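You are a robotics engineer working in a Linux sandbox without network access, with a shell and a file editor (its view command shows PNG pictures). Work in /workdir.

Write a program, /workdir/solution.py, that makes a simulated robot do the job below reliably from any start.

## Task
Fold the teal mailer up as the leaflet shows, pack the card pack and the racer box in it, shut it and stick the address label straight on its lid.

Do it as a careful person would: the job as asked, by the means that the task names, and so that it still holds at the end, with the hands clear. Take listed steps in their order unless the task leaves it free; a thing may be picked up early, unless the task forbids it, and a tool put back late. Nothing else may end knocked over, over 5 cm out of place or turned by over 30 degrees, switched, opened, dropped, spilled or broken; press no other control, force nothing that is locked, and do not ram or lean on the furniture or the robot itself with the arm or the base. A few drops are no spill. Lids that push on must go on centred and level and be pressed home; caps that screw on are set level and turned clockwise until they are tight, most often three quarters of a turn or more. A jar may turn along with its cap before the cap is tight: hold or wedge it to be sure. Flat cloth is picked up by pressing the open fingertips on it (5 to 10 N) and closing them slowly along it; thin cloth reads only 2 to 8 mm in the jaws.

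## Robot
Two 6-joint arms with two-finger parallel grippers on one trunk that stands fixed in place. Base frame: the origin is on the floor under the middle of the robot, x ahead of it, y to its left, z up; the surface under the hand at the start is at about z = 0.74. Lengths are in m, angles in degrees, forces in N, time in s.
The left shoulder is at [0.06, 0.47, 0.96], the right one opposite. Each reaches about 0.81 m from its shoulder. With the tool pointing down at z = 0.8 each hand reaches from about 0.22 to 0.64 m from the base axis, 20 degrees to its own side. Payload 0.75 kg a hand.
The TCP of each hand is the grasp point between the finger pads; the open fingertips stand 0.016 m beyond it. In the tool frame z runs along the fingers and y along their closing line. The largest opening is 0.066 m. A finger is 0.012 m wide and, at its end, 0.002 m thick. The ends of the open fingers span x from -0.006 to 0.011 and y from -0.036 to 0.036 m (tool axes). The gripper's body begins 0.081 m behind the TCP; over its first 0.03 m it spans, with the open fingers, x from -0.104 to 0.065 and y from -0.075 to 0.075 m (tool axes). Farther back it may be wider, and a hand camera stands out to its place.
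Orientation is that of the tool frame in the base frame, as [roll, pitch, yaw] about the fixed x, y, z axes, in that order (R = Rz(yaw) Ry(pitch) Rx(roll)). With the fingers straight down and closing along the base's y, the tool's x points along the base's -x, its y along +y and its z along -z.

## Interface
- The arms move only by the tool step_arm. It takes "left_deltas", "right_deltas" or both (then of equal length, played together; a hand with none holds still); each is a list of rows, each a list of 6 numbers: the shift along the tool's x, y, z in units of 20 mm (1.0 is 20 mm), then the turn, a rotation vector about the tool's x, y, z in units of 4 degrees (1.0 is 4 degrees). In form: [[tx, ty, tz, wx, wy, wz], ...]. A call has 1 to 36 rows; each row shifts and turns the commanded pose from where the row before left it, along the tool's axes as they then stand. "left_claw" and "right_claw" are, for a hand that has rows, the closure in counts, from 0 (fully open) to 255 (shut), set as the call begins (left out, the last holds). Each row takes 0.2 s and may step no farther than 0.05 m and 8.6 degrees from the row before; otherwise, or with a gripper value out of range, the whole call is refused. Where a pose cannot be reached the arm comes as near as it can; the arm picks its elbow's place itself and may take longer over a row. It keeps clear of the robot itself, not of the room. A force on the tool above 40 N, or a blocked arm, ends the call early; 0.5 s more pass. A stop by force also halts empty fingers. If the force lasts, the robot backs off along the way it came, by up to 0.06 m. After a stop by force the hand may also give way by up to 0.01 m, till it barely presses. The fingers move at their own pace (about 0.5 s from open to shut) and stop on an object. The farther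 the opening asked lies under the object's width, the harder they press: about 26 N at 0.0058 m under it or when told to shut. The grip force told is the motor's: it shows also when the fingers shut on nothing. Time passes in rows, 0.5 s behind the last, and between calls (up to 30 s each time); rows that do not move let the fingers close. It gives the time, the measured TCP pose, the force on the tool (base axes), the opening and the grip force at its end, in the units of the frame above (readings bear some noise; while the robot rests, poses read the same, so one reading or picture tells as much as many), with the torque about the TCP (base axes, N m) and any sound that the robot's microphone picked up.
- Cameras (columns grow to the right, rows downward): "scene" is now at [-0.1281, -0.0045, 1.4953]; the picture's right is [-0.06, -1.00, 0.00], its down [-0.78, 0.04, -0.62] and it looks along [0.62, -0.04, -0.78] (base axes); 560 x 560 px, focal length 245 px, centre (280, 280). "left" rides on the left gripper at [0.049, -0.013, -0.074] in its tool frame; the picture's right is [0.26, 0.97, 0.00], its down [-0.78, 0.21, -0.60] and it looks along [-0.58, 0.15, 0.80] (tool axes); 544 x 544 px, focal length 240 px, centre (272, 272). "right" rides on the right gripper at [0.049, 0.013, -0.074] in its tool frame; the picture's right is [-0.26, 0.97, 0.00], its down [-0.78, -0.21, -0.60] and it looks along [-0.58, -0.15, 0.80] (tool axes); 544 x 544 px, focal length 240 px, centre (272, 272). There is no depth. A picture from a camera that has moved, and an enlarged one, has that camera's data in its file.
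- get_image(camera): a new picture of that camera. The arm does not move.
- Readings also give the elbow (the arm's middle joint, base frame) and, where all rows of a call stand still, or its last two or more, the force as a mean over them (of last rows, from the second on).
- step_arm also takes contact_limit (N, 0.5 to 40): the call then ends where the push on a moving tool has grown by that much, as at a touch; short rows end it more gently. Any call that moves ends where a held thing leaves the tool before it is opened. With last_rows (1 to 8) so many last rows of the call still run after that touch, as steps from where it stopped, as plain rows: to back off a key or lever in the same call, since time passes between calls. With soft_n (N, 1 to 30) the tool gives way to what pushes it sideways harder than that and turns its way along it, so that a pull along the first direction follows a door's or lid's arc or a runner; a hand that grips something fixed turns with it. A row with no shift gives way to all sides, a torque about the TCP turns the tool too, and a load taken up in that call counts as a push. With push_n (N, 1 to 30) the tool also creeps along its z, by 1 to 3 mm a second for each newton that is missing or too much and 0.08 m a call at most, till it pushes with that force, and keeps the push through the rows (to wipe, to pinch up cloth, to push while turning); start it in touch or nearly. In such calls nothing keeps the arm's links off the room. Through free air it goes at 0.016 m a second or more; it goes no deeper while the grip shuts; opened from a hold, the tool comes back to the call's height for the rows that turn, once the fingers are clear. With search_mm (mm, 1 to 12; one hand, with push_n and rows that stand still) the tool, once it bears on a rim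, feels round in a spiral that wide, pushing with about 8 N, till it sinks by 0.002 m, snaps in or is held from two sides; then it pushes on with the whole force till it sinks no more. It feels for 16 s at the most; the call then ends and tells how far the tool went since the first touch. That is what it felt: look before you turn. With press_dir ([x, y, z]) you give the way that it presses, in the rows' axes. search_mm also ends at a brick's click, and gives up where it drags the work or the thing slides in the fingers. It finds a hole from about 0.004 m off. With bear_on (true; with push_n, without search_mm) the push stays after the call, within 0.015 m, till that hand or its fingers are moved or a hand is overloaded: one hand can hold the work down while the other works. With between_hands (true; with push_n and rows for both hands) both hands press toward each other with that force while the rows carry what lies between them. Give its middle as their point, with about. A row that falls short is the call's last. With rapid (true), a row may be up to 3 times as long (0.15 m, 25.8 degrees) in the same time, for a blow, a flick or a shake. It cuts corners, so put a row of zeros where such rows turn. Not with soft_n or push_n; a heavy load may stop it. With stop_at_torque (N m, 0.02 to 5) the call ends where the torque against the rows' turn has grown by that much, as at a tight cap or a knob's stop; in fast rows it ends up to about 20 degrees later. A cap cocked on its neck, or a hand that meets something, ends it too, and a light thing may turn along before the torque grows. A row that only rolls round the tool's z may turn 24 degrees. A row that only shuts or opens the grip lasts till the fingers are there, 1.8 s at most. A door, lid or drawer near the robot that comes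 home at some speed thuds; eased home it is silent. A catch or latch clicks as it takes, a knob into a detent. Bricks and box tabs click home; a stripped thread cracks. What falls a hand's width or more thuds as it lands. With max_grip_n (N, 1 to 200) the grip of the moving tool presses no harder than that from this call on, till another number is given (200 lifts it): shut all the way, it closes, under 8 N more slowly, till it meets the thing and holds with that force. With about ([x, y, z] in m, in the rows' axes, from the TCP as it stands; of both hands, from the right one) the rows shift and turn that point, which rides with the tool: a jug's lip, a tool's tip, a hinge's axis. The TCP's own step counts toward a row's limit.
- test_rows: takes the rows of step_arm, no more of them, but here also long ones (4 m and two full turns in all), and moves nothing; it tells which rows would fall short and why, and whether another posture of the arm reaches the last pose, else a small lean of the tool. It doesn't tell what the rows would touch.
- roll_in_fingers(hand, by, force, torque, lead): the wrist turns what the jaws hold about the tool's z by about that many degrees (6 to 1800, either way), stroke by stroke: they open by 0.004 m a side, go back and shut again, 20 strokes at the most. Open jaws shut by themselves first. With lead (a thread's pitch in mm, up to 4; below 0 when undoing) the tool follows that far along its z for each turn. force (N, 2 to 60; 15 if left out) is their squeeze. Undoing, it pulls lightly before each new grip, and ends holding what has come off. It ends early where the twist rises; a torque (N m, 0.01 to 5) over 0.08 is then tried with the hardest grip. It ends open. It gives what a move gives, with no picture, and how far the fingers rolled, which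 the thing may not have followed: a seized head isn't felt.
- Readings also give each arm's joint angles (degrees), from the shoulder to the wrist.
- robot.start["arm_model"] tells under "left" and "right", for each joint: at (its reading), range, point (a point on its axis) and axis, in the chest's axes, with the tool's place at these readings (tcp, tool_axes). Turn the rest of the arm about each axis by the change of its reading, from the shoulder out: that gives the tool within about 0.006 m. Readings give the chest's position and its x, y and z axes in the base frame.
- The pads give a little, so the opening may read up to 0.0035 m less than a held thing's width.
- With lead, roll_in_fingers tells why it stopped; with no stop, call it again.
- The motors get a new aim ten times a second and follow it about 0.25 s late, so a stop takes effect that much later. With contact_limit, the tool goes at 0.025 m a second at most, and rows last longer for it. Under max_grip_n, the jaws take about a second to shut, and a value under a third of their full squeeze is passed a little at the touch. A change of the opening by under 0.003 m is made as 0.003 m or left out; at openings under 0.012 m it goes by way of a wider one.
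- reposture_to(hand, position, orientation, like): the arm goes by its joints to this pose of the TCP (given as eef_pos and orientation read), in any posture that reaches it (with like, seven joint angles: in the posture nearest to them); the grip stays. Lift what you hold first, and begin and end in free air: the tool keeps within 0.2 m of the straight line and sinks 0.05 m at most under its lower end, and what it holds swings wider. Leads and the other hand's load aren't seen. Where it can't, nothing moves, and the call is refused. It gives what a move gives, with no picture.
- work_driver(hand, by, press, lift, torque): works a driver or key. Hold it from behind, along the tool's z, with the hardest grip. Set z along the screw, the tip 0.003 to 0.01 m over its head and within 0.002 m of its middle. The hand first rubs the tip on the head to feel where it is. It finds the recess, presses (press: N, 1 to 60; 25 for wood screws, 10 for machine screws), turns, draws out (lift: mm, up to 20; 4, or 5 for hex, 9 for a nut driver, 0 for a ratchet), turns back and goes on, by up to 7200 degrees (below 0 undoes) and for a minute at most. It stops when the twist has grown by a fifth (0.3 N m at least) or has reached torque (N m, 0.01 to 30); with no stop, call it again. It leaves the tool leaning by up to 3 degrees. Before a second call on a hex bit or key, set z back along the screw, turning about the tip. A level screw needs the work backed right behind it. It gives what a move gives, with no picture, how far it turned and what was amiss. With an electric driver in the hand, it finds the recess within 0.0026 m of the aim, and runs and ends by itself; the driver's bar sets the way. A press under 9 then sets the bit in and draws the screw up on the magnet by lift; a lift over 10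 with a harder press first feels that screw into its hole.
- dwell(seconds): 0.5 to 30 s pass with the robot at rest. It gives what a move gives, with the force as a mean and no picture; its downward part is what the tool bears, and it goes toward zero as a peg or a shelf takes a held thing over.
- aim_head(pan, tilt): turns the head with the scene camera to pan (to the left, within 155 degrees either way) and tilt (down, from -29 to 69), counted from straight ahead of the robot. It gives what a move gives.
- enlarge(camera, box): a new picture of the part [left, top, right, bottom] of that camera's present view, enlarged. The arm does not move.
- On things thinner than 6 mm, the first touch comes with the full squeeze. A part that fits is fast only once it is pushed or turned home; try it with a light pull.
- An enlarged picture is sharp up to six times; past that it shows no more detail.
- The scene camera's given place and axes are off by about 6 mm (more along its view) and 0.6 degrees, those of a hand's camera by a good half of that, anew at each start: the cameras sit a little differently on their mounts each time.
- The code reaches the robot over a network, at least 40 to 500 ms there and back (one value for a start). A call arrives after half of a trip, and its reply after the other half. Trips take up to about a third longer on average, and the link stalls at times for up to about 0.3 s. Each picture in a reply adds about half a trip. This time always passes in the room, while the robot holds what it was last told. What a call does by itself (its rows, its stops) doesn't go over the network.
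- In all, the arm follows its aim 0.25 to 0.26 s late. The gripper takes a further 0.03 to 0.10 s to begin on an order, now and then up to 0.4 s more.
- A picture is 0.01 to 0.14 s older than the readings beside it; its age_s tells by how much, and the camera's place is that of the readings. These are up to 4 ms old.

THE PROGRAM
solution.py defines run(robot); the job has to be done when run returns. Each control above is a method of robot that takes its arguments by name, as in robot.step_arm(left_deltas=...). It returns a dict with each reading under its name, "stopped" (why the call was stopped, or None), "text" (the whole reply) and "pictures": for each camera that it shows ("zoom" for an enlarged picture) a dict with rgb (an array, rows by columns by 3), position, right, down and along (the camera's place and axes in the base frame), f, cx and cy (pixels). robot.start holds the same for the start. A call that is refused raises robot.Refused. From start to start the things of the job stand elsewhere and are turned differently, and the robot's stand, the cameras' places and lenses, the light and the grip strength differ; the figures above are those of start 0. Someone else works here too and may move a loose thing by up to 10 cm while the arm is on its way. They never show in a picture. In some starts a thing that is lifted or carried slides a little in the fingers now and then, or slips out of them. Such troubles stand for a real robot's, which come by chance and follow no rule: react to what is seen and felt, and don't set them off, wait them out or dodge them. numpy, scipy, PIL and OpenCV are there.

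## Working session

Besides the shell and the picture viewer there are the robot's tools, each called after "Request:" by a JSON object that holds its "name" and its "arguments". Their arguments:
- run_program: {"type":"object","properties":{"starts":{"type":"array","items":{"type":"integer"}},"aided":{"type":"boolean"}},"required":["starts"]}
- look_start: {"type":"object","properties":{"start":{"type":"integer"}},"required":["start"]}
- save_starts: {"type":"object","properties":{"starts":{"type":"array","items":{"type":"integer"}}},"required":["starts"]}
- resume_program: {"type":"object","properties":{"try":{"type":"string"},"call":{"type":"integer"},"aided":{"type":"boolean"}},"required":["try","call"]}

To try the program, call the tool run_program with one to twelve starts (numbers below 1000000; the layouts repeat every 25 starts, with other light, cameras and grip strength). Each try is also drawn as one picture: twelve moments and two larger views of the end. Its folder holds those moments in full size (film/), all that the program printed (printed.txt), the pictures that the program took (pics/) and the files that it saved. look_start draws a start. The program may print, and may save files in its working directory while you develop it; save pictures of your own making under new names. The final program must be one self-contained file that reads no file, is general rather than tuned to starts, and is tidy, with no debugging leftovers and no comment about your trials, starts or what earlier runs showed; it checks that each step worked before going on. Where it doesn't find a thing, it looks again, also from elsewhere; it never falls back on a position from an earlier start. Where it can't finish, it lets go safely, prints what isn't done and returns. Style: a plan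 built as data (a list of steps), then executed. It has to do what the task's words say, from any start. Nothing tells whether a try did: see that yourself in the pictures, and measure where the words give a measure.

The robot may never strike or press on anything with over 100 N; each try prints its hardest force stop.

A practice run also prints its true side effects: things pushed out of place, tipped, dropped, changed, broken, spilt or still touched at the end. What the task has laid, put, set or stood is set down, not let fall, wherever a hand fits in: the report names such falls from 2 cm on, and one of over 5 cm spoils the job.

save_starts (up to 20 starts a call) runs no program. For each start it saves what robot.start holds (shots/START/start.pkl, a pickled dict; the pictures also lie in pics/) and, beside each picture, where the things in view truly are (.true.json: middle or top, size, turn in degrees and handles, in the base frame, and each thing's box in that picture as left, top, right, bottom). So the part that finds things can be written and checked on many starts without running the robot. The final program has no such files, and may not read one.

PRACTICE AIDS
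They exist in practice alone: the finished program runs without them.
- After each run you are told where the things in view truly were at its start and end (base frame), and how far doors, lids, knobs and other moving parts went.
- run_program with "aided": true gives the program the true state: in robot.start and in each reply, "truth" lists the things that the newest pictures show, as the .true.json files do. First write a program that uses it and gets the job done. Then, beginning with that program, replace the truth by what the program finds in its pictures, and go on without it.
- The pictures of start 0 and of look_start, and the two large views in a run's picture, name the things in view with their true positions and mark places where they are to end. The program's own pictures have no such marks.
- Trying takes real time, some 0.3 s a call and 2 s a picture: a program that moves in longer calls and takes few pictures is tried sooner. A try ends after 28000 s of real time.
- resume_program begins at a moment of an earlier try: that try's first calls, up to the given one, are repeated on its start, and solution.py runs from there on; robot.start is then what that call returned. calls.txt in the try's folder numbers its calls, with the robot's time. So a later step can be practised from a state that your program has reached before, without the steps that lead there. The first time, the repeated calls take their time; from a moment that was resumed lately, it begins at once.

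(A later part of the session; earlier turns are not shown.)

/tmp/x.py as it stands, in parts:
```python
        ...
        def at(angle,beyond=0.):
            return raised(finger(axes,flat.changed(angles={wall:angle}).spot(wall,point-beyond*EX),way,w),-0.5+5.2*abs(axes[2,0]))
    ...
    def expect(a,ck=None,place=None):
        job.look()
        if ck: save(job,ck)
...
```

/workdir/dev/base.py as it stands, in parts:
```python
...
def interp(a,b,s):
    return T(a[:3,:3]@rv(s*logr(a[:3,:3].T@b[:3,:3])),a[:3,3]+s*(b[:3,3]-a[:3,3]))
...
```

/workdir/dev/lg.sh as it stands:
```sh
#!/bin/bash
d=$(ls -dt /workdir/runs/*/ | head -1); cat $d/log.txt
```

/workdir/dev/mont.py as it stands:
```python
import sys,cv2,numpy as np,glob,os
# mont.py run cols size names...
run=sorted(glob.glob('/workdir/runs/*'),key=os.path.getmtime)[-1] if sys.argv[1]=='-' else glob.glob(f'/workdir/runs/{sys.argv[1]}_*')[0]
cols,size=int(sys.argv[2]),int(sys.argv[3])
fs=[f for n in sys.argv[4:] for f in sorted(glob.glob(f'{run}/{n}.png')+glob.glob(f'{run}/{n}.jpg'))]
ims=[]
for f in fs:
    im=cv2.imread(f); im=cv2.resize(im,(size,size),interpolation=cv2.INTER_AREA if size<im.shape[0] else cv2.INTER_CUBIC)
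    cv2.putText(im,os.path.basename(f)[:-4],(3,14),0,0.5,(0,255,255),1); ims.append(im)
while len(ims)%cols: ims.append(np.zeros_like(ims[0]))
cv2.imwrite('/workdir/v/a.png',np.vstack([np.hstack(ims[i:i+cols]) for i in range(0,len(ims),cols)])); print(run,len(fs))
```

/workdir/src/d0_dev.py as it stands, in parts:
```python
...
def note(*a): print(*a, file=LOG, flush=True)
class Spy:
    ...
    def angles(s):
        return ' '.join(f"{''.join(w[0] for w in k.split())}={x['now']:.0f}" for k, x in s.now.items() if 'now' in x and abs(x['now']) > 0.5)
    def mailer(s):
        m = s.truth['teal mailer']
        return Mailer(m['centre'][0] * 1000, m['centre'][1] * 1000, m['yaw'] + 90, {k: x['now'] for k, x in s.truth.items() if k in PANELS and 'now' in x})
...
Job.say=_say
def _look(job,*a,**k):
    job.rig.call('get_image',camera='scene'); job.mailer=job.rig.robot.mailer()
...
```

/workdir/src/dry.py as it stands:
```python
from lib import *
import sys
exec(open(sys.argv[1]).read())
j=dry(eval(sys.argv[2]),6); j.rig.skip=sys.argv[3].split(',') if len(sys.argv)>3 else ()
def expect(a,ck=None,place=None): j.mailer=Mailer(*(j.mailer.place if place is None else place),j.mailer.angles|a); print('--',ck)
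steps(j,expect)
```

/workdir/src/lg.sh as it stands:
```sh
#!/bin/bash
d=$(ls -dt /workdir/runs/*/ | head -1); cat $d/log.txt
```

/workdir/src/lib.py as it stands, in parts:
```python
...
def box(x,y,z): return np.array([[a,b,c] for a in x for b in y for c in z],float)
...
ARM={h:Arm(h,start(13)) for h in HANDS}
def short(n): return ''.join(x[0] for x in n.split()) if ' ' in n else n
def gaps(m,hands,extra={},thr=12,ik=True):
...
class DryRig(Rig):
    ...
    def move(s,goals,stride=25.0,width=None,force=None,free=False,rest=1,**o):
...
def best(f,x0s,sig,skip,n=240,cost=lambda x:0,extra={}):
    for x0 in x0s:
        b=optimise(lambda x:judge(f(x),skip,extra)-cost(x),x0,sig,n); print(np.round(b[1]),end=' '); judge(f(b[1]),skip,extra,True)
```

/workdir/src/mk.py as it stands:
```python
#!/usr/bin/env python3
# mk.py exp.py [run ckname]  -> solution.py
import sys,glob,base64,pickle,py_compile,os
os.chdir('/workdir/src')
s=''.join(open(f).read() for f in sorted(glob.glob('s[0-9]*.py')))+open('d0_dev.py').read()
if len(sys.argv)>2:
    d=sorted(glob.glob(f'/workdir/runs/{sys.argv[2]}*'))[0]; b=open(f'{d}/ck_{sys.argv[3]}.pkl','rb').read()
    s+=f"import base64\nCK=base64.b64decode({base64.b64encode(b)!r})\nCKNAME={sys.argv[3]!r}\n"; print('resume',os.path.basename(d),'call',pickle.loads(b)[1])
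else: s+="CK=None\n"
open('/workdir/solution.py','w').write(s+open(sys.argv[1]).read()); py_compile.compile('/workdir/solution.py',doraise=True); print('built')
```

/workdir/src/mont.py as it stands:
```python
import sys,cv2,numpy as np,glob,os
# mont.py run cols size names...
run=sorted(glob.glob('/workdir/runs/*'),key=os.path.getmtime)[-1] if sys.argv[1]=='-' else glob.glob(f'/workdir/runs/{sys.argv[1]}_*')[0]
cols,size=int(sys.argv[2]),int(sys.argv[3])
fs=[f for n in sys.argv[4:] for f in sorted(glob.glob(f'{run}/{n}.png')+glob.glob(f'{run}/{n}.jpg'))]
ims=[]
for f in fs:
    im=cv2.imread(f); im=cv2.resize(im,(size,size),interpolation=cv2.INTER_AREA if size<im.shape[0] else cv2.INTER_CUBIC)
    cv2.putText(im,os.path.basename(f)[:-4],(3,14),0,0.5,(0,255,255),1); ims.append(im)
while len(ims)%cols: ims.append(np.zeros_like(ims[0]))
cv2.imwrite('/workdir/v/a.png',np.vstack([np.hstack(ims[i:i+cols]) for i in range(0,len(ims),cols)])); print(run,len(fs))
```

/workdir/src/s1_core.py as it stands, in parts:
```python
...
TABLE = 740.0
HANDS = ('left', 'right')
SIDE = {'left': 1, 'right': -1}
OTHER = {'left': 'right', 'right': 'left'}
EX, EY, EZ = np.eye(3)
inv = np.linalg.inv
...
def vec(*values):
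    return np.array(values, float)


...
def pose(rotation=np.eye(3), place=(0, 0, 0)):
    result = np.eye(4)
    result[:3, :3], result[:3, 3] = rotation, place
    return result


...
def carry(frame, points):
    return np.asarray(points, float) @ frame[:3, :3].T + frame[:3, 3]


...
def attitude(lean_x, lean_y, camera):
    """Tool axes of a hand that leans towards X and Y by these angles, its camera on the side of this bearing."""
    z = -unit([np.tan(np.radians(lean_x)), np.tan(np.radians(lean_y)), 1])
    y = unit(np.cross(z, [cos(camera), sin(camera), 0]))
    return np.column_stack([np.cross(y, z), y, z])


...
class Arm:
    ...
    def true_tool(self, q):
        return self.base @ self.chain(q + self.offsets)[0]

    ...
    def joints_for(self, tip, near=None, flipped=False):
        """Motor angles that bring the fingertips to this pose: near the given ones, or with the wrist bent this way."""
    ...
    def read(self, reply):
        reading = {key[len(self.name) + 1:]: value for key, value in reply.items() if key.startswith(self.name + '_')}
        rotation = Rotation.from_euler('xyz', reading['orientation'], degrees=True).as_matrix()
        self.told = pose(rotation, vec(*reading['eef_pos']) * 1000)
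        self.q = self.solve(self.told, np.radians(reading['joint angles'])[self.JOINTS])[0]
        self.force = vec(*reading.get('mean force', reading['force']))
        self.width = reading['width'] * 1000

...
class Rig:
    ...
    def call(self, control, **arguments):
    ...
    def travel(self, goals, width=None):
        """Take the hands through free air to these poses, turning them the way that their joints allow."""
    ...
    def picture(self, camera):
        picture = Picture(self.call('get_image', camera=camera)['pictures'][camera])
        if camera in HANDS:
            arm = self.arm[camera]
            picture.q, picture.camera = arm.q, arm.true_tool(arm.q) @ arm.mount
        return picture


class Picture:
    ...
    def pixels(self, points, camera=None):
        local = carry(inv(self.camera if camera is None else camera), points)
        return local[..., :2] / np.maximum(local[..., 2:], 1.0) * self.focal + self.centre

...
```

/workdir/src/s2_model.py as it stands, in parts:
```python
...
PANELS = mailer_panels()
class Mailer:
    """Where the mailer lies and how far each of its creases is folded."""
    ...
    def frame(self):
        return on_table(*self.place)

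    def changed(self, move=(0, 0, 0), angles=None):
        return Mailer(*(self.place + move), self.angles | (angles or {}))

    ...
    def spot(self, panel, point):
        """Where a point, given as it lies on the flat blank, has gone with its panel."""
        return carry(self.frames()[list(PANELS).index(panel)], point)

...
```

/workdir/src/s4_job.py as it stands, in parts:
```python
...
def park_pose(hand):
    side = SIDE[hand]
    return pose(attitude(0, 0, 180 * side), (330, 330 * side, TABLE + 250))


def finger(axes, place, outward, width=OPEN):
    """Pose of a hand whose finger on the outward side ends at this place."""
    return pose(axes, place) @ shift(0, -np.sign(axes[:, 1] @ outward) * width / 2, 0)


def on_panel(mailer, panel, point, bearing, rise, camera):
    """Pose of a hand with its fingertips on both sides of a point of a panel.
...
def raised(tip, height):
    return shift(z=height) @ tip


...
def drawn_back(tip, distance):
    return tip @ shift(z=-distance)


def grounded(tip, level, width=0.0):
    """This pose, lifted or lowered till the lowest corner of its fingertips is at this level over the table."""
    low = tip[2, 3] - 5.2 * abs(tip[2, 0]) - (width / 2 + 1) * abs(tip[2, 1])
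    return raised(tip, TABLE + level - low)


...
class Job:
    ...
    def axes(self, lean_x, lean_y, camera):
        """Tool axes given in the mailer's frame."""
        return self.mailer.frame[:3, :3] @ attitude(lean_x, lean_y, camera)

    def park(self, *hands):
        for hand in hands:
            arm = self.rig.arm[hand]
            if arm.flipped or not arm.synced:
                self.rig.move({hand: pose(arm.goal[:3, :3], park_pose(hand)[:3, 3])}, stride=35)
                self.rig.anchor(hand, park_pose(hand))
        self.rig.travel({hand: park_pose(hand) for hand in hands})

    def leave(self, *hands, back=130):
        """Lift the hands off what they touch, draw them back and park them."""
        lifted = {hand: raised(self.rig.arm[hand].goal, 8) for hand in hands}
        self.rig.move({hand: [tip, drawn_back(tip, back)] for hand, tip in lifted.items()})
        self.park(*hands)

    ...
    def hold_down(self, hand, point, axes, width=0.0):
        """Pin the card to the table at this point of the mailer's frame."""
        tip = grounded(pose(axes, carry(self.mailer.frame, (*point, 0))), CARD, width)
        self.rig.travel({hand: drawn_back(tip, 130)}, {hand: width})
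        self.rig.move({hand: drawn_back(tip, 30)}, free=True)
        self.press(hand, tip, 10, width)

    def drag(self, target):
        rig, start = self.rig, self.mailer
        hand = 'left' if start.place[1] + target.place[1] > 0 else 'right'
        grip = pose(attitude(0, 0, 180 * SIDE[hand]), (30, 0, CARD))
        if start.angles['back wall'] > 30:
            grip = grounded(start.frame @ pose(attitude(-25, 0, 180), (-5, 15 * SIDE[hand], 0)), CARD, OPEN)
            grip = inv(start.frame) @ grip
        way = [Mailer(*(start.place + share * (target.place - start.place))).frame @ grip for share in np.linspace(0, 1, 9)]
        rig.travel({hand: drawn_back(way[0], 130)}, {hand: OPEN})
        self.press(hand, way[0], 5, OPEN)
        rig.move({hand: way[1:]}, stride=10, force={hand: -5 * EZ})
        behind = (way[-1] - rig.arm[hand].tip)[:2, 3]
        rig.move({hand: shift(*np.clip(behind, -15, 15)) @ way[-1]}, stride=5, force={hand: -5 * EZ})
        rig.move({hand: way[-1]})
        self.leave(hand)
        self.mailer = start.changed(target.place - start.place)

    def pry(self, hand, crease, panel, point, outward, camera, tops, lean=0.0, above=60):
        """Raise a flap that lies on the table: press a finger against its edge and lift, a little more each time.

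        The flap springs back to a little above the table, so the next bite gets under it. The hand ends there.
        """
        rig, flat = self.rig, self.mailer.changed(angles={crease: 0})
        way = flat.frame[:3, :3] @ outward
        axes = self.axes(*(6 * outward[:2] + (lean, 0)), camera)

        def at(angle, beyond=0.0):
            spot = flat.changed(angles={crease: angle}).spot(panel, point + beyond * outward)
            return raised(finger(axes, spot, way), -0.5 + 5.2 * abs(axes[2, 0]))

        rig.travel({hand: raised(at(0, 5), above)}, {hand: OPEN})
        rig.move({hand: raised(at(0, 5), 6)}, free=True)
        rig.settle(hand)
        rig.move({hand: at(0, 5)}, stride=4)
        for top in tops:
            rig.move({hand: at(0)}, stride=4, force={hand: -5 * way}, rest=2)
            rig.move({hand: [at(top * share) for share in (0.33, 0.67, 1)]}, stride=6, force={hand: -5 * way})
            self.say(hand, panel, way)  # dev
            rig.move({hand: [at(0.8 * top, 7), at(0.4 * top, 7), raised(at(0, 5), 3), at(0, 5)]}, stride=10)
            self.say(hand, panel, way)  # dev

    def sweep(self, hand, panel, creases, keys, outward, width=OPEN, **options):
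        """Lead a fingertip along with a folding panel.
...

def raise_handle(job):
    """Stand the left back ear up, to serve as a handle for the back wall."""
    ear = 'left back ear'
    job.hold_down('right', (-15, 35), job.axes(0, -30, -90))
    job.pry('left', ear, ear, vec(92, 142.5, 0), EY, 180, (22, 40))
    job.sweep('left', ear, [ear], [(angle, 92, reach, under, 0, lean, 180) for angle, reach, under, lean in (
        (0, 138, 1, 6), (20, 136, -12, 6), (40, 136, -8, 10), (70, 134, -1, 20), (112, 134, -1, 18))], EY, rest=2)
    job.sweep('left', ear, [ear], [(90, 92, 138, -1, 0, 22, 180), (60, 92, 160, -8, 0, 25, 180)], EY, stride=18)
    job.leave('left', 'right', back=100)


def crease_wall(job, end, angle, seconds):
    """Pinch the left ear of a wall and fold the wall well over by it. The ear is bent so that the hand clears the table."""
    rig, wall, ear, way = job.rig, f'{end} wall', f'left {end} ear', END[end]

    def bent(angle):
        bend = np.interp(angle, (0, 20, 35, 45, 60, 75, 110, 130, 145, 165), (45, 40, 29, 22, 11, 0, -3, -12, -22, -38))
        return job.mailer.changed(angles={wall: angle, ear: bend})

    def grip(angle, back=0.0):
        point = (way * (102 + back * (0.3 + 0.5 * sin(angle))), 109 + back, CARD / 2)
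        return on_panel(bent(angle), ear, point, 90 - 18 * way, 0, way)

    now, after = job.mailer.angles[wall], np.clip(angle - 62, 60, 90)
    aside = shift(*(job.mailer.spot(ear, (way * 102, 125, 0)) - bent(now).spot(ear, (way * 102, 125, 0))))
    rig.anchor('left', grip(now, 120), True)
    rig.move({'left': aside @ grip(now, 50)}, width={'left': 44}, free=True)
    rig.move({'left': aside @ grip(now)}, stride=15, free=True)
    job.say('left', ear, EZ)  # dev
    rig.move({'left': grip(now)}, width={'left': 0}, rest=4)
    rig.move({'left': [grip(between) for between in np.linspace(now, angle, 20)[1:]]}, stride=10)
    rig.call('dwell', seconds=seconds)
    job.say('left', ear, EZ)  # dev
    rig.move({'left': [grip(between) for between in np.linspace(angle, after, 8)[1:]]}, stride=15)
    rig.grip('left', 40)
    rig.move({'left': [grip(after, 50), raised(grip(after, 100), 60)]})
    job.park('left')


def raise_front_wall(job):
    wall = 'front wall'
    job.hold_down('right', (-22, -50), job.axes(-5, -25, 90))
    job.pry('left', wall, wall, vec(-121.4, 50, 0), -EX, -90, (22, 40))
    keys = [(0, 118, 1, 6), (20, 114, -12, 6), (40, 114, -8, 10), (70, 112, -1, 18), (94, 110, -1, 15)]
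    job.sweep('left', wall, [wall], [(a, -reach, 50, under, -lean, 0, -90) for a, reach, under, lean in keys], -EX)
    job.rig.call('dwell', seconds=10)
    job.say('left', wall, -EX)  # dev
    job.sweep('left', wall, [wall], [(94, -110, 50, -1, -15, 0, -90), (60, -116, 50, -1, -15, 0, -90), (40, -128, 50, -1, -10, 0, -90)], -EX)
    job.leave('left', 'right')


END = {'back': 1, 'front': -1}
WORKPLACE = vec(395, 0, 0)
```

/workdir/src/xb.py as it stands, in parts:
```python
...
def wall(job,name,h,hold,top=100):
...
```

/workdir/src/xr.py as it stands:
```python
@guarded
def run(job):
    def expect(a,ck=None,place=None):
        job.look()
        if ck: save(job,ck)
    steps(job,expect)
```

```bash
cd /workdir/src; cat > o1.py <<'E'
from lib import *
a=ARM['left']
def prof(W,ear,sx,place,psi,cam,keys,other={},fl=(False,True),pt=(102,109),backs=(0,)):
    for f in fl:
      o=[]; q=None
      ex={'items':box((200,560),(place[1]+270,600),(740,771)),'leaf':box((590,600),(-400,400),(740,1000))}
      for ang,bend,back in keys:
        m=Mailer(*place,{W:ang,ear:bend}|other)
        G=drawn_back(on_panel(m,ear,(pt[0]*sx,pt[1],1.5),90-(90-psi)*sx,0,cam),back)
        try: q=a.joints_for(G,q,f)
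        except Setback: o.append('X'); continue
        g=gaps(m,{'left':(G,3)},ex,50,False); g={k[2:]:v for k,v in g.items() if not (k[2]=='f' and k.split('-')[-1] in (short(ear),short(W),'low','floor')) and (v<22 or 'platf' in k)}
        o.append(f"{ang}:{np.degrees(q).round().astype(int)[[3,4,5]]}"+','.join(f'{k}{v}' for k,v in g.items()))
      print(place,psi,f,*o)
if __name__=='__main__':
  F=('front wall','left front ear',-1); B={'back wall':88}
  prof(*F,(394,2,-11),72,-1,[(1,45,120),(1,45,65),(1,45,52),(1,45,0)],B,(True,))
  for pl in ((410,0,-20),(410,-100,-20),(420,0,-25)):
    prof(*F,pl,72,-1,[(0,48,60),(0,48,0),(20,42,0),(45,22,0),(75,0,0),(120,-8,0),(155,-30,0)],B,(True,))
  for psi in (40,50):
    prof(*F,(400,0,0),psi,1,[(0,65,60),(0,65,0),(20,55,0),(45,40,0),(75,10,0),(110,-8,0)],B)
E
python3 o1.py
```

```text
(394, 2, -11) 72 True 1:[-76 -35 -71]d405-platform40 1:[-60 -34 -82]d405-platform3 1:[-57 -35 -84]d405-platform0 1:[-48 -35 -89]rail-items14,d405-platform1
(410, 0, -20) 72 True 0:[-86 -36 -69] 0:[-75 -34 -76]rail-items9,d405-platform48 20:[-108  -46  -33] 45:[-105  -66  -12]rail-items1 75:[-93 -72  14]rail-items11,cube-table8,cube-liw14,cube-items20 120:[-103  -76   72]rail-table20,rail-liw17 155:[-117  -68  123]rail-table19,rail-liw16,d405-leaf4
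(410, -100, -20) 72 True 0:[-85 -28 -57] 0:[-78 -26 -61]rail-items9,d405-platform48 20:[-109  -42  -18] 45:[-100  -61   -2]rail-items1 75:[-86 -65  22]rail-items11,cube-table8,cube-liw14,cube-items20 120:[-99 -70  82]rail-table20,rail-liw17 155:[-116  -66  137]rail-table19,rail-liw16,d405-leaf4
(420, 0, -25) 72 True 0:[-99 -40 -63] 0:[-89 -37 -69]rail-items6 20:[-116  -51  -30]rail-items21 45:[-112  -71   -8]rail-items1 75:[-100  -76   20]rail-items10,cube-table8,cube-liw14,cube-items21 120:[-109  -81   78]rail-table20,rail-liw17 155:[-122  -75  127]rail-table19,rail-liw16,d405-leaf0,wrist-leaf8
(400, 0, 0) 40 False X 0:[-108   46 -171]f+-platform35,f--platform35,rail-platform15,cube-platform0,d405-platform44,motor-platform0,wrist-platform0 20:[-116   22 -162]rail-platform32,cube-platform20,motor-platform47,wrist-platform34 X 75:[ -89  -25 -149] 110:[-116  -44  -91]
(400, 0, 0) 40 True 0:[ 82 -48   5]f+-platform0,f--platform0,rail-platform0,cube-platform0,d405-platform46,motor-platform11,wrist-platform18 0:[ 72 -46   9]f+-platform35,f--platform35,rail-platform15,cube-platform0,d405-platform44,motor-platform0,wrist-platform0 20:[ 64 -22  18]rail-platform32,cube-platform20,motor-platform47,wrist-platform34 45:[92  7 -2] 75:[91 25 31] 110:[64 44 89]
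(400, 0, 0) 50 False X 0:[-113   33 -173]f+-platform45,f--platform45,rail-platform28,cube-platform4,motor-platform18,wrist-platform4 20:[-139    9 -146]rail-platform49,cube-platform34 X X 110:[ -97  -46 -111]d405-items0
(400, 0, 0) 50 True 0:[ 79 -34  -1]f+-platform9,f--platform16,rail-platform0,cube-platform0,motor-platform33,wrist-platform45 0:[ 67 -33   7]f+-platform45,f--platform45,rail-platform28,cube-platform4,motor-platform18,wrist-platform4 20:[41 -9 34]rail-platform49,cube-platform34 X X 110:[83 46 69]d405-items0
```

```bash
cd /workdir/src; python3 - <<'E'
s=open('s4_job.py').read()
i=s.index('def raise_handle'); j=s.index('def crease_wall')
s=s[:i]+'''def raise_handle(job, end):
    """Stand the left ear of a wall up, to serve as a handle."""
    ear, x = f'left {end} ear', 92 * END[end]
    if end == 'back':
        job.hold_down('right', (-15, 30), job.axes(0, -30, -90))
    else:
        job.hold_down('right', (-22, -10), job.axes(-5, -30, 90))
    job.pry('left', ear, ear, vec(x, 142.5, 0), EY, 180, (22, 40))
    job.sweep('left', ear, [ear], [(angle, x, reach, under, 0, lean, 180) for angle, reach, under, lean in (
        (0, 138, 1, 6), (20, 136, -12, 6), (40, 136, -8, 10), (70, 134, -1, 20), (112, 134, -1, 18))], EY, rest=2)
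    job.sweep('left', ear, [ear], [(90, x, 138, -1, 0, 22, 180), (60, x, 160, -8, 0, 25, 180)], EY, stride=18)
    job.leave('left', 'right', back=100)


'''+s[j:]
i=s.index('def raise_front_wall'); j=s.index("END = {")
s=s[:i]+s[j:]
s=s.replace("WORKPLACE = vec(395, 0, 0)","WORKPLACE = vec(415, 0, -12)")
s=s.replace("""        rig.move({hand: at(0, 5)}, stride=4)
        for top in tops:
            rig.move({hand: at(0)}, stride=4, force={hand: -5 * way}, rest=2)
""","""        rig.move({hand: at(0, 5)}, stride=4, force={hand: -2.5 * EZ})
        for top in tops:
            rig.move({hand: at(0)}, stride=3, force={hand: -5 * way - 2.5 * EZ}, rest=2)
""")
s=s.replace("""            self.say(hand, panel, way)  # dev
            rig.move({hand: [at(0.8 * top, 7), at(0.4 * top, 7), raised(at(0, 5), 3), at(0, 5)]}, stride=10)
            self.say(hand, panel, way)  # dev
""","""            self.say(hand, panel, way)  # dev
            rig.move({hand: [at(0.8 * top, 7), at(0.4 * top, 7), raised(at(0, 5), 3), at(0, 5)]}, stride=10)
""")
open('s4_job.py','w').write(s)
d=open('d0_dev.py').read()
d=d.replace("if 'now' in x and abs(x['now']) > 0.5)","if 'now' in x and abs(x['now']) > 1.5)")
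open('d0_dev.py','w').write(d)
E
cat > x6.py <<'E'
def steps(job,expect):
    job.drag(Mailer(*WORKPLACE)); expect({},'d3',WORKPLACE); job.say()
    raise_handle(job,'front'); expect({'left front ear':55},'h2')
    crease_wall(job,'front',155,15); expect({'front wall':88,'left front ear':0},'f2'); job.say()
E
python3 dry.py x6.py "Mailer(410,0,-9,{'back wall':88})" lfe,fw,floor,bw,lfe; cat x6.py xr.py > /tmp/x.py; python3 mk.py /tmp/x.py 045 b2
```

```text
4 r.d405-lid=4
5 r.d405-lid=4
6 r.d405-lid=4
7 r.d405-lid=4
-- d3
-- h2
-- f2
resume 045_start13 call 132
built
```

```bash
cd /workdir/src; cat > o3.py <<'E'
from lib import *
def mk(end):
  sx=END[end]; ear=f'left {end} ear'
  def states(x):
    lx,ly,c=x; out=[]
    for y0,yaw in ((0,-10),(-100,0)):
      for a in (-15,45,95,145):
        m=Mailer(400,y0,yaw,{'back wall':90,'front wall':90,ear:a})
        H=grounded(pose(m.frame[:3,:3]@attitude(0,-20,-90),carry(m.frame,(0,-135,0))),3)
        P=pose(m.frame[:3,:3]@attitude(lx,ly,c),m.spot(ear,(102*sx,124,-6)))
        out.append((m,{'right':(H,0),'left':(P,0)}))
    return out
  return states
best(mk('front'),[[0,15,180],[-10,20,90]],[8,8,20],('lfe','row'),160,lambda x:0.1*(abs(x[0])+abs(x[1])))
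best(mk('back'),[[-20,45,90],[-30,40,180],[-20,45,-90]],[8,8,20],('lbe','row'),200,lambda x:0.1*(abs(x[0])+abs(x[1])))
E
python3 o3.py
```

```text
[ -2.   1. 228.] [(13, 'r.rail-rw'), (13, 'r.rail-rw'), (10, 'l.rail-lid'), (7, 'l.f+-fw'), (13, 'r.rail-rw'), (13, 'r.rail-rw'), (10, 'l.rail-lid'), (7, 'l.f+-fw')]
[-6.  7. 86.] [(13, 'r.rail-rw'), (13, 'r.rail-rw'), (11, 'l.rail-lw'), (10, 'l.f--fw'), (13, 'r.rail-rw'), (13, 'r.rail-rw'), (11, 'l.rail-lw'), (10, 'l.f--fw')]
[-29.  54. 113.] [(13, 'r.rail-rw'), (13, 'r.rail-rw'), (13, 'r.rail-rw'), (12, 'l.rail-lw'), (13, 'r.rail-rw'), (13, 'r.rail-rw'), (13, 'r.rail-rw'), (12, 'l.rail-lw')]
[-25.  49. 194.] [(13, 'r.rail-rw'), (13, 'r.rail-rw'), (13, 'r.rail-rw'), (13, 'r.rail-rw'), (13, 'r.rail-rw'), (13, 'r.rail-rw'), (13, 'r.rail-rw'), (13, 'r.rail-rw')]
[  0.  13. -96.] [(0, 'l.f+-lw'), (0, 'l.f--lw'), (0, 'l.rail-lw'), (0, 'l.f--lid'), (0, 'l.f+-lw'), (0, 'l.f--lw'), (0, 'l.rail-lw'), (0, 'l.f--lid')]
```

```bash
cd /workdir/src; python3 - <<'E'
s=open('s4_job.py').read()
j=s.index("END = {")
s=s[:j]+'''def fold_ears(job, hand, angles):
    """Push the ears on one side in, each as far as given."""
    side = SIDE[hand]
    job.hold_down(OTHER[hand], (0, -135 * side), job.axes(0, -20 * side, -90 * side))
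    for end, top in angles.items():
        ear = f'{hand} {end} ear'
        now = job.mailer.angles[ear]

        def key(angle, under=4.0):
            lean = np.interp(angle, (0, 45, 95, 145), (5, -5, -20, -27)) if end == 'back' else -8
            return (angle, 98 * END[end], 124 * side, -under, lean, *side * (vec(51, 113) if end == 'back' else vec(12, 90)))

        start = pose(job.axes(*key(now)[-3:]), job.mailer.spot(ear, key(now, 20)[1:4]))
        job.rig.travel({hand: drawn_back(start, 90)}, {hand: 0})
        job.sweep(hand, ear, [ear], [key(now, 20), *map(key, np.linspace(now, top, 5))], EY, 0, rest=10)
        job.sweep(hand, ear, [ear], [key(top), key(100), key(70, 10)], EY, 0, stride=18)
        job.rig.move({hand: drawn_back(job.rig.arm[hand].goal, 90)}, free=True)
    job.leave(*HANDS, back=100)


def raise_side(job, hand):
    side, outer, inner = SIDE[hand], f'{hand} outer wall', f'{hand} inner wall'
    job.hold_down(OTHER[hand], (-12, -25 * side), job.axes(-8, -22 * side, 90 * side))
    job.pry(hand, outer, inner, vec(0, 228.7 * side, 0), side * EY, 180 * side, (16, 28))
    keys = [(0, 224, 1, 0, 6), (15, 220, -12, 0, 6), (35, 218, -10, 0, 10), (65, 215, -1, -15, 25), (95, 212, -1, -25, 25)]
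    job.sweep(hand, inner, [outer], [(a, 0, side * reach, under, x, side * y, 180 * side) for a, reach, under, x, y in keys], side * EY, rest=5)
    job.sweep(hand, inner, [outer], [(a, 0, side * reach, under, x, side * y, 180 * side) for a, reach, under, x, y in
                                     ((95, 212, -1, -25, 25), (60, 220, -1, -15, 25), (35, 245, -8, -10, 25))], side * EY, stride=20)
    job.rig.move({hand: raised(job.rig.arm[hand].goal, 60)}, free=True)


def roll_side(job, hand):
    """With the inner finger push the side flap up and over, then close the fingers on the doubled wall."""
    rig, side = job.rig, SIDE[hand]
    creases = [f'{hand} {part}' for part in ('outer wall', 'wall top', 'inner wall')]
    now = [job.mailer.angles[crease] for crease in creases]

    def key(angles, reach, under, lean):
        return (*angles, -3, side * (165 + reach), -under, -28, side * lean, 180 * side)

    first = key(now, 45, 22, 50)
    start = finger(job.axes(*first[-3:]), job.mailer.spot(creases[2], first[3:6]), -side * job.mailer.frame[:3, 1], 46)
    rig.travel({hand: drawn_back(start, 40)}, {hand: 46})
    job.sweep(hand, creases[2], creases, [first, key(now, 45, 4, 50), key((70, now[1], now[2]), 45, 3, 45), key((91, now[1], now[2]), 45, 3, 40)], -side * EY, 46)
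    job.sweep(hand, creases[2], creases, [key((91, now[1], now[2]), 45, 3, 40), key((91, 30, 15), 40, 3, 35), key((91, 58, 32), 33, 1, 30)], -side * EY, 46)
    job.sweep(hand, creases[2], creases, [key((91, 58, 32), 33, 1, 30), key((91, 72, 48), 36, 0, 25), key((91, 78, 57), 44, 0, 18)], -side * EY, 46)
    for width, lean, level in ((30, 10, 30), (18, 4, 27), (0, 0, 25)):
        place = carry(job.mailer.frame, (-3, side * (94.7 - max(width, 10) / 2), level))
        rig.move({hand: pose(job.axes(-28, side * lean, 180 * side), place)}, stride=4, width={hand: width},
                 force={hand: -2 * side * job.mailer.frame[:3, 1]}, rest=3)
        job.say(hand, 'floor', side * EY)  # dev
    rig.grip(hand, 25)
    job.say(hand, 'floor', side * EY)  # dev
    job.leave(*HANDS)


'''+s[j:]
open('s4_job.py','w').write(s)
E
cat > x7.py <<'E'
def steps(job,expect):
    fold_ears(job,'left',{'front':140,'back':140}); expect({'left front ear':88,'left back ear':88},'e1'); job.say()
    fold_ears(job,'right',{'front':140,'back':140}); expect({'right front ear':88,'right back ear':88},'e2'); job.say()
    raise_side(job,'left'); expect({'left outer wall':40},'r1')
    roll_side(job,'left'); expect({'left outer wall':90,'left wall top':90,'left inner wall':90},'s1'); job.say()
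E
python3 dry.py x7.py "Mailer(405,0,-5,{'back wall':88,'front wall':88})" lfe,rfe,lbe,rbe,floor,row,low,liw,lwt
```

```text
-- e1
-- e2
-- r1
50 l.f--fw=5 l.rail-r.cube=23
51 l.f+-fw=5 l.f--fw=3 l.rail-r.cube=18
52 l.rail-r.cube=18
-- s1
```

```bash
cd /workdir/src; (cat x6.py; tail -n +2 x7.py; cat xr.py) > /tmp/x.py; python3 mk.py /tmp/x.py 045 b2
```

```text
resume 045_start13 call 132
built
```

Request:
{"name": "resume_program", "arguments": {"try": "045_start13", "call": 132, "aided": true}}

```text
start 13: the program ran to its end; ended at 556 s after 122 calls; force stops 1, the hardest at 52 N; side effects: order box is still touched; picture: runs/048_start13/film.png
truly, at the start (base frame, m): teal mailer middle [0.348, 0.0, 0.741], turned -90.0 degrees; card pack middle [0.345, 0.323, 0.758], turned -6.0 degrees; teal mailer inside top [0.352, 0.0, 0.743], turned -90.0 degrees; racer box middle [0.365, 0.452, 0.76], turned -13.0 degrees; address label middle [0.278, -0.348, 0.815], turned -99.0 degrees; teal mailer right outer wall middle [0.347, -0.126, 0.741], turned to -0.0 degrees (shut 90.0, open 0.0); teal mailer left inner wall middle [0.348, 0.197, 0.741], turned to 0.0 degrees (shut 90.0, open 0.0); teal mailer right wall top middle [0.347, -0.162, 0.741], turned to 0.0 degrees (shut 90.0, open 0.0); teal mailer right front ear middle [0.26, -0.115, 0.741], turned to -0.0 degrees (shut 90.0, open 0.0); teal mailer left wall top middle [0.348, 0.162, 0.741], turned to 0.0 degrees (shut 90.0, open 0.0); teal mailer right back ear middle [0.435, -0.115, 0.741], turned to 0.0 degrees (shut 90.0, open 0.0); teal mailer right inner wall middle [0.347, -0.197, 0.741], turned to 0.0 degrees (shut 90.0, open 0.0); teal mailer left outer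 wall middle [0.348, 0.126, 0.741], turned to -0.0 degrees (shut 90.0, open 0.0); teal mailer front wall middle [0.259, 0.0, 0.741], turned to 0.0 degrees (shut 90.0, open 0.0); teal mailer back wall middle [0.437, 0.0, 0.741], turned to -0.0 degrees (shut 90.0, open 0.0); teal mailer left back ear middle [0.436, 0.115, 0.741], turned to 0.0 degrees (shut 90.0, open 0.0)
truly, at the end (base frame, m): teal mailer middle [0.461, -0.009, 0.741], turned -102.0 degrees; card pack middle [0.345, 0.323, 0.758], turned -6.0 degrees; teal mailer inside top [0.465, -0.01, 0.743], turned -102.0 degrees; racer box middle [0.365, 0.452, 0.76], turned -13.0 degrees; address label middle [0.278, -0.348, 0.815], turned -99.0 degrees; teal mailer front wall middle [0.402, 0.004, 0.773], turned to 83.2 degrees (shut 90.0, open 0.0); teal mailer left inner wall middle [0.501, 0.184, 0.742], turned to -0.4 degrees (shut 90.0, open 0.0); teal mailer right front ear middle [0.38, -0.109, 0.773], turned to 1.6 degrees (shut 90.0, open 0.0); teal mailer right outer wall middle [0.436, -0.132, 0.742], turned to 0.1 degrees (shut 90.0, open 0.0); teal mailer back wall middle [0.527, -0.022, 0.773], turned to 71.6 degrees (shut 90.0, open 0.0); teal mailer left wall top middle [0.494, 0.15, 0.742], turned to -0.6 degrees (shut 90.0, open 0.0); teal mailer right back ear middle [0.509, -0.135, 0.769], turned to -15.5 degrees (shut 90.0, open 0.0); teal mailer right wall top middle [0.428, -0.167, 0.742], turned to 0.4 degrees (shut 90.0, open 0.0); teal mailer left outer wall middle [0.487, 0.115, 0.742], turned to 0.7 degrees (shut 90.0, open 0.0); teal mailer left front ear middle [0.428, 0.115, 0.773], turned to 6.3 degrees (shut 90.0, open 0.0); teal mailer lid middle [0.554, -0.028, 0.855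], turned to -0.2 degrees (shut 90.0, open 0.0)
truly, parts that move: teal mailer right outer wall turns from 90 (shut) to 0 (open) degrees: -0 at the start, -0 to 2.5 on the way, 0.1 at the end; teal mailer left inner wall turns from 90 (shut) to 0 (open) degrees: 0 at the start, -0.6 to 13.7 on the way, -0.4 at the end; teal mailer right wall top turns from 90 (shut) to 0 (open) degrees: 0 at the start, -0.1 to 0.4 on the way, 0.4 at the end; teal mailer right front ear turns from 90 (shut) to 0 (open) degrees: -0 at the start, -9.5 to 1.9 on the way, 1.6 at the end; teal mailer left wall top turns from 90 (shut) to 0 (open) degrees: 0 at the start, -0.9 to 14.6 on the way, -0.6 at the end; teal mailer right back ear turns from 90 (shut) to 0 (open) degrees: 0 at the start, -15.6 to 0 on the way, -15.5 at the end; teal mailer right inner wall turns from 90 (shut) to 0 (open) degrees: 0 at the start, 0 to 0 on the way, 0 at the end; teal mailer left outer wall turns from 90 (shut) to 0 (open) degrees: -0 at the start, -9.3 to 3.2 on the way, 0.7 at the end
```

```bash
cd /workdir/src; ./lg.sh | cut -c1-200; python3 mont.py - 7 215 's*'
```

```text
== checkpoint d3 call 141 t 306.1
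s00 rbe=-16 at [416.  -1. -12.] tip [ -12.5 -340.2  257.9] F [ 0. -0. -0.] w 0.0
s01 lfe=22 bw=84 rbe=-16 at [417.  -1. -12.] tip [-93.9 141.3  -1.3] F [-1.  5. -7.] w 66.1
s02 lfe=49 bw=84 rbe=-16 at [417.  -1. -12.] tip [-93.2 137.6  -3.4] F [ 2.  2. -8.] w 66.1
s03 lfe=109 bw=84 rbe=-16 lbe=4 at [417.  -1. -12.] tip [-92.5 133.2  -0.1] F [-7.  9.  2.] w 66.1
s04 lfe=56 bw=84 rbe=-16 at [417.  -1. -12.] tip [-93.1 159.   -4. ] F [ 9. -8. -4.] w 65.7
== checkpoint h2 call 170 t 354.5
s05 lfe=56 lbe=4 bw=84 at [417.  -1. -12.] tip [-101.   114.6   23.4] F [-5.  4.  6.] w 43.7
s06 lfe=-28 lbe=4 fw=146 bw=83 at [427.  -9. -11.] tip [-104.9  112.5   -3.4] F [ 0. -0.  1.] w 1.9
== checkpoint f2 call 186 t 404.9
s07 lfe=4 rfe=-10 at [427.   0.  -7.] tip [ -54.1 -340.3  255.1] F [ 2.  1. -0.] w 0.0
s08 row=2 lfe=33 rfe=-10 rbe=-16 low=-9 fw=106 lwt=4 lbe=4 at [449.  -7. -14.] tip [-98.   92.4  -4.4] F [-9. 22.  6.] w 0.0
s09 lfe=6 rfe=-10 rbe=-16 fw=87 at [449.  -7. -14.] tip [-98.9 108.5  -8.3] F [ 10. -10.  -5.] w 0.0
s10 rfe=-10 lfe=6 lbe=4 rbe=-16 fw=87 at [449.  -7. -14.] tip [92.8 76.7 60.1] F [-7.  6.  5.] w 0.0
s11 lfe=6 rfe=-10 lbe=4 rbe=-16 at [449.  -7. -14.] tip [ 92.5 121.9  64.5] F [-9.  4.  4.] w 0.0
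== checkpoint e1 call 208 t 456.7
s12 rfe=-10 lfe=6 rbe=-16 at [449.  -7. -14.] tip [ -37.7 -342.2  249.9] F [ 2.  0. -6.] w 0.0
s13 lfe=6 rfe=2 lbe=4 fw=104 rbe=-16 at [458.  -9. -11.] tip [-99.5 -66.4  -0.1] F [-7. -9.  3.] w 0.0
s14 rfe=2 lfe=6 lbe=4 fw=102 rbe=-16 at [459. -10. -11.] tip [ -99.1 -107.4   -0.3] F [ 7. 10. -5.] w 0.0
s15 lfe=6 lbe=4 rbe=-16 rfe=2 bw=72 at [459. -10. -11.] tip [ 86.8 -56.6  41.5] F [-6. -6.  4.] w 0.0
s16 lfe=6 rbe=-16 lbe=4 rfe=2 at [459. -10. -11.] tip [ 84.  -98.6  58.7] F [-7. -3.  3.] w 0.0
== checkpoint e2 call 228 t 505.4
s17 rfe=2 lfe=6 rbe=-16 at [459.  -9. -11.] tip [ -64.1 -341.4  249.9] F [ 1. -0. -6.] w 0.0
s18 liw=14 lwt=15 fw=83 low=3 rfe=2 bw=72 lfe=6 lbe=4 rbe=-16 at [459.  -9. -11.] tip [ -1.1 227.2  -1.7] F [-1.  3. -7.] w 66.1
s19 fw=83 rfe=2 lfe=6 bw=72 lbe=4 rbe=-16 at [461.  -9. -12.] tip [ -9.  194.4  65.4] F [-0.  0. -6.] w 65.7
s20 fw=83 rfe=2 bw=72 rbe=-16 lfe=6 lbe=4 at [461.  -9. -12.] tip [ -4.5  79.5 119.8] F [-8.  8.  1.] w 65.7
s21 fw=83 rfe=2 bw=72 rbe=-16 lfe=6 at [461.  -9. -12.] tip [ -5.3 219.8  83.4] F [ 1. -0.  2.] w 65.7
== checkpoint r1 call 253 t 551.8
STOP 254 stopped in row 13 (left hand): the force on the tool passed its limit at 52 N (the readings are from after the stop); the commanded pose is now the me
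ile "solution.py", line 892, in roll_side
    rig.travel({hand: drawn_back(start, 40)}, {hand: 46})
  File "solution.py", line 332, in travel
    self.move(ways, stride=35, width=width, free=True)
  File "solution.py", line 288, in move
    self.play({hand: way + way[-1:] * rest for hand, way in commands.items()}, width or {}, options)
  File "solution.py", line 308, in play
    raise Setback(f'a move was stopped: {trouble}')
<run_path>.Setback: a move was stopped: stopped in row 13 (left hand): the force on the tool passed its limit at 52 N (the readings are from after the stop); the commande
/workdir/runs/048_start13 22
```

View /workdir/v/a.png

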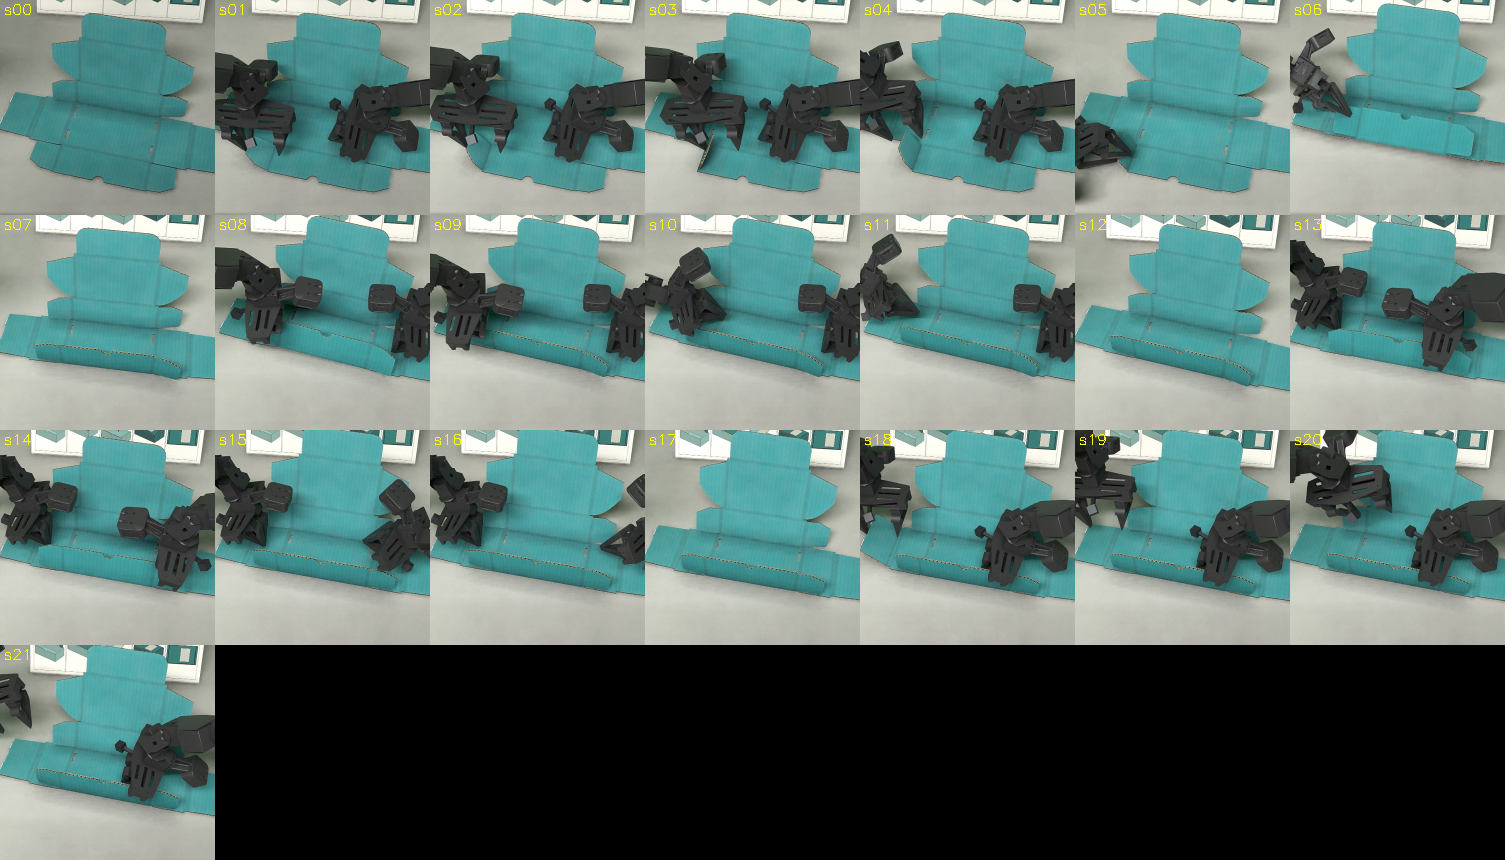

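```bash
cd /workdir/src; python3 - <<'E'
d=open('d0_dev.py').read()
i=d.index('def _look')
d=d[:i]+'''LOOKS=[0]
def _look(job,*a,**k):
    rig=job.rig; R=rig.robot; seen={}; data={}
    if not hasattr(rig,'scene0'): rig.scene0=rig.picture('scene')
    p=rig.scene0
    def zoom(X,size):
        c=p.pixels(X); h=size/2*p.focal/carry(inv(p.camera),X)[2]
        d=rig.call('enlarge',camera='scene',box=[int(v) for v in (c[0]-h,c[1]-h,c[0]+h,c[1]+h)])['pictures']['zoom']; seen.update(R.now); return d
    data['scene']=zoom(carry(job.mailer.frame,(20,0,60)),520)
    for h in HANDS:
        data[h]=rig.call('get_image',camera=h)['pictures'][h]; seen.update(R.now); a=rig.arm[h]; data[h]['camera']=a.true_tool(a.q)@a.mount
    for n in PANELS:
        if n!='floor' and n not in seen and (abs(R.mailer().angles[n])>3 or 'wall' in n and 'left' not in n and 'right' not in n):
            zoom(R.mailer().spot(n,np.r_[PANELS[n].corners.mean(0),0]),110)
    before=job.mailer; job.mailer=R.mailer()
    pickle.dump(dict(pics=data,place=job.mailer.place,angles=job.mailer.angles,seen=list(seen),truth=R.truth,tips={h:(a.tip,a.width) for h,a in rig.arm.items()}),open(f'look{LOOKS[0]:02d}.pkl','wb')); LOOKS[0]+=1
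    note('look',job.mailer.place.round(),' '.join(f"{''.join(w[0] for w in k.split())}={v:.0f}{'' if k in seen else '?'}" for k,v in job.mailer.angles.items() if abs(v)>1.5), rig.heard); rig.heard=''
Job.look=_look
'''
open('d0_dev.py','w').write(d)
s=open('s4_job.py').read()
s=s.replace("return pose(attitude(0, 0, 180 * side), (330, 330 * side, TABLE + 250))","return pose(attitude(0, 25 * side, 180 * side), (370, 290 * side, TABLE + 220))")
s=s.replace("pose(attitude(-25, 0, 180), (-5, 15 * SIDE[hand], 0))","pose(attitude(-28, 0, 180), (-22, 15 * SIDE[hand], 0))")
s=s.replace("def pry(self, hand, crease, panel,","def pry(self, hand, creases, panel,")
s=s.replace("self.mailer.changed(angles={crease: 0})","self.mailer.changed(angles=dict.fromkeys(creases, 0))")
s=s.replace("flat.changed(angles={crease: angle})","flat.changed(angles=dict.fromkeys(creases, angle / len(creases)))")
s=s.replace("job.pry('left', ear, ear,","job.pry('left', [ear], ear,")
s=s.replace("job.pry(hand, outer, inner, vec(0, 228.7 * side, 0), side * EY, 180 * side, (16, 28))","job.pry(hand, [f'{hand} wall top', inner], inner, vec(0, 228.7 * side, 0), side * EY, 180 * side, (36, 56))")
s=s.replace("""raised(at(0, 5), 3), at(0, 5)]}, stride=10)
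""","""raised(at(0, 5), 3), at(0, 5)]}, stride=10)
            self.say(hand, panel, way)  # dev
""")
open('s4_job.py','w').write(s)
E
cat > x7.py <<'E'
def steps(job,expect):
    job.park(*HANDS); expect({},'p')
    fold_ears(job,'left',{'front':140,'back':140}); expect({'left front ear':88,'left back ear':88},'e1')
    fold_ears(job,'right',{'front':140,'back':140}); expect({'right front ear':88,'right back ear':88},'e2')
    raise_side(job,'left'); expect({'left outer wall':40},'r1')
    assert job.mailer.angles['left outer wall']>20
    roll_side(job,'left'); expect({'left outer wall':90,'left wall top':90,'left inner wall':90},'s1'); job.say()
E
cat x7.py xr.py > /tmp/x.py; python3 mk.py /tmp/x.py 048 f2
```

```text
resume 048_start13 call 186
built
```

Request:
{"name": "resume_program", "arguments": {"try": "048_start13", "call": 186, "aided": true}}

```text
start 13: the program ran to its end; ended at 562 s after 88 calls; force stops 0; side effects: order box is still touched; picture: runs/049_start13/film.png
truly, at the start (base frame, m): teal mailer middle [0.348, 0.0, 0.741], turned -90.0 degrees; card pack middle [0.345, 0.323, 0.758], turned -6.0 degrees; teal mailer inside top [0.352, 0.0, 0.743], turned -90.0 degrees; racer box middle [0.365, 0.452, 0.76], turned -13.0 degrees; address label middle [0.278, -0.348, 0.815], turned -99.0 degrees; teal mailer right outer wall middle [0.347, -0.126, 0.741], turned to -0.0 degrees (shut 90.0, open 0.0); teal mailer left inner wall middle [0.348, 0.197, 0.741], turned to 0.0 degrees (shut 90.0, open 0.0); teal mailer right wall top middle [0.347, -0.162, 0.741], turned to 0.0 degrees (shut 90.0, open 0.0); teal mailer right front ear middle [0.26, -0.115, 0.741], turned to -0.0 degrees (shut 90.0,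 open 0.0); teal mailer left wall top middle [0.348, 0.162, 0.741], turned to 0.0 degrees (shut 90.0, open 0.0); teal mailer right back ear middle [0.435, -0.115, 0.741], turned to 0.0 degrees (shut 90.0, open 0.0); teal mailer right inner wall middle [0.347, -0.197, 0.741], turned to 0.0 degrees (shut 90.0, open 0.0); teal mailer left outer wall middle [0.348, 0.126, 0.741], turned to -0.0 degrees (shut 90.0, open 0.0); teal mailer front wall middle [0.259, 0.0, 0.741], turned to 0.0 degrees (shut 90.0, open 0.0); teal mailer back wall middle [0.437, 0.0, 0.741], turned to -0.0 degrees (shut 90.0, open 0.0); teal mailer left back ear middle [0.436, 0.115, 0.741], turned to 0.0 degrees (shut 90.0, open 0.0)
truly, at the end (base frame, m): teal mailer middle [0.46, -0.011, 0.741], turned -101.0 degrees; card pack middle [0.345, 0.323, 0.758], turned -6.0 degrees; teal mailer inside top [0.464, -0.012, 0.743], turned -101.0 degrees; racer box middle [0.365, 0.452, 0.76], turned -13.0 degrees; address label middle [0.278, -0.348, 0.815], turned -99.0 degrees; teal mailer front wall middle [0.401, 0.0, 0.773], turned to 83.3 degrees (shut 90.0, open 0.0); teal mailer back wall middle [0.525, -0.024, 0.773], turned to 72.0 degrees (shut 90.0, open 0.0); teal mailer right front ear middle [0.38, -0.113, 0.773], turned to 1.6 degrees (shut 90.0, open 0.0); teal mailer right outer wall middle [0.436, -0.135, 0.742], turned to 0.1 degrees (shut 90.0, open 0.0); teal mailer right back ear middle [0.51, -0.137, 0.769], turned to -15.5 degrees (shut 90.0, open 0.0); teal mailer right wall top middle [0.429, -0.17, 0.742], turned to 0.3 degrees (shut 90.0, open 0.0); teal mailer left lid wing middle [0.572, 0.075, 0.856], turned to 0.0 degrees (shut 90.0, open 0.0); teal mailer lid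 middle [0.552, -0.029, 0.856], turned to -0.1 degrees (shut 90.0, open 0.0); teal mailer left front ear middle [0.425, 0.113, 0.773], turned to 6.4 degrees (shut 90.0, open 0.0); teal mailer left inner wall middle [0.497, 0.181, 0.754], turned to 0.2 degrees (shut 90.0, open 0.0); teal mailer right lid wing middle [0.532, -0.133, 0.856], turned to 0.2 degrees (shut 90.0, open 0.0)
truly, parts that move: teal mailer right outer wall turns from 90 (shut) to 0 (open) degrees: -0 at the start, -0 to 2.4 on the way, 0.1 at the end; teal mailer left inner wall turns from 90 (shut) to 0 (open) degrees: 0 at the start, -0.9 to 14.6 on the way, 0.2 at the end; teal mailer right wall top turns from 90 (shut) to 0 (open) degrees: 0 at the start, -0.1 to 0.3 on the way, 0.3 at the end; teal mailer right front ear turns from 90 (shut) to 0 (open) degrees: -0 at the start, -9.5 to 1.9 on the way, 1.6 at the end; teal mailer left wall top turns from 90 (shut) to 0 (open) degrees: 0 at the start, 0 to 43.4 on the way, 18 at the end; teal mailer right back ear turns from 90 (shut) to 0 (open) degrees: 0 at the start, -15.6 to 0 on the way, -15.5 at the end; teal mailer right inner wall turns from 90 (shut) to 0 (open) degrees: 0 at the start, 0 to 0 on the way, 0 at the end; teal mailer left outer wall turns from 90 (shut) to 0 (open) degrees: -0 at the start, -9.1 to 3.2 on the way, -0 at the end
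```

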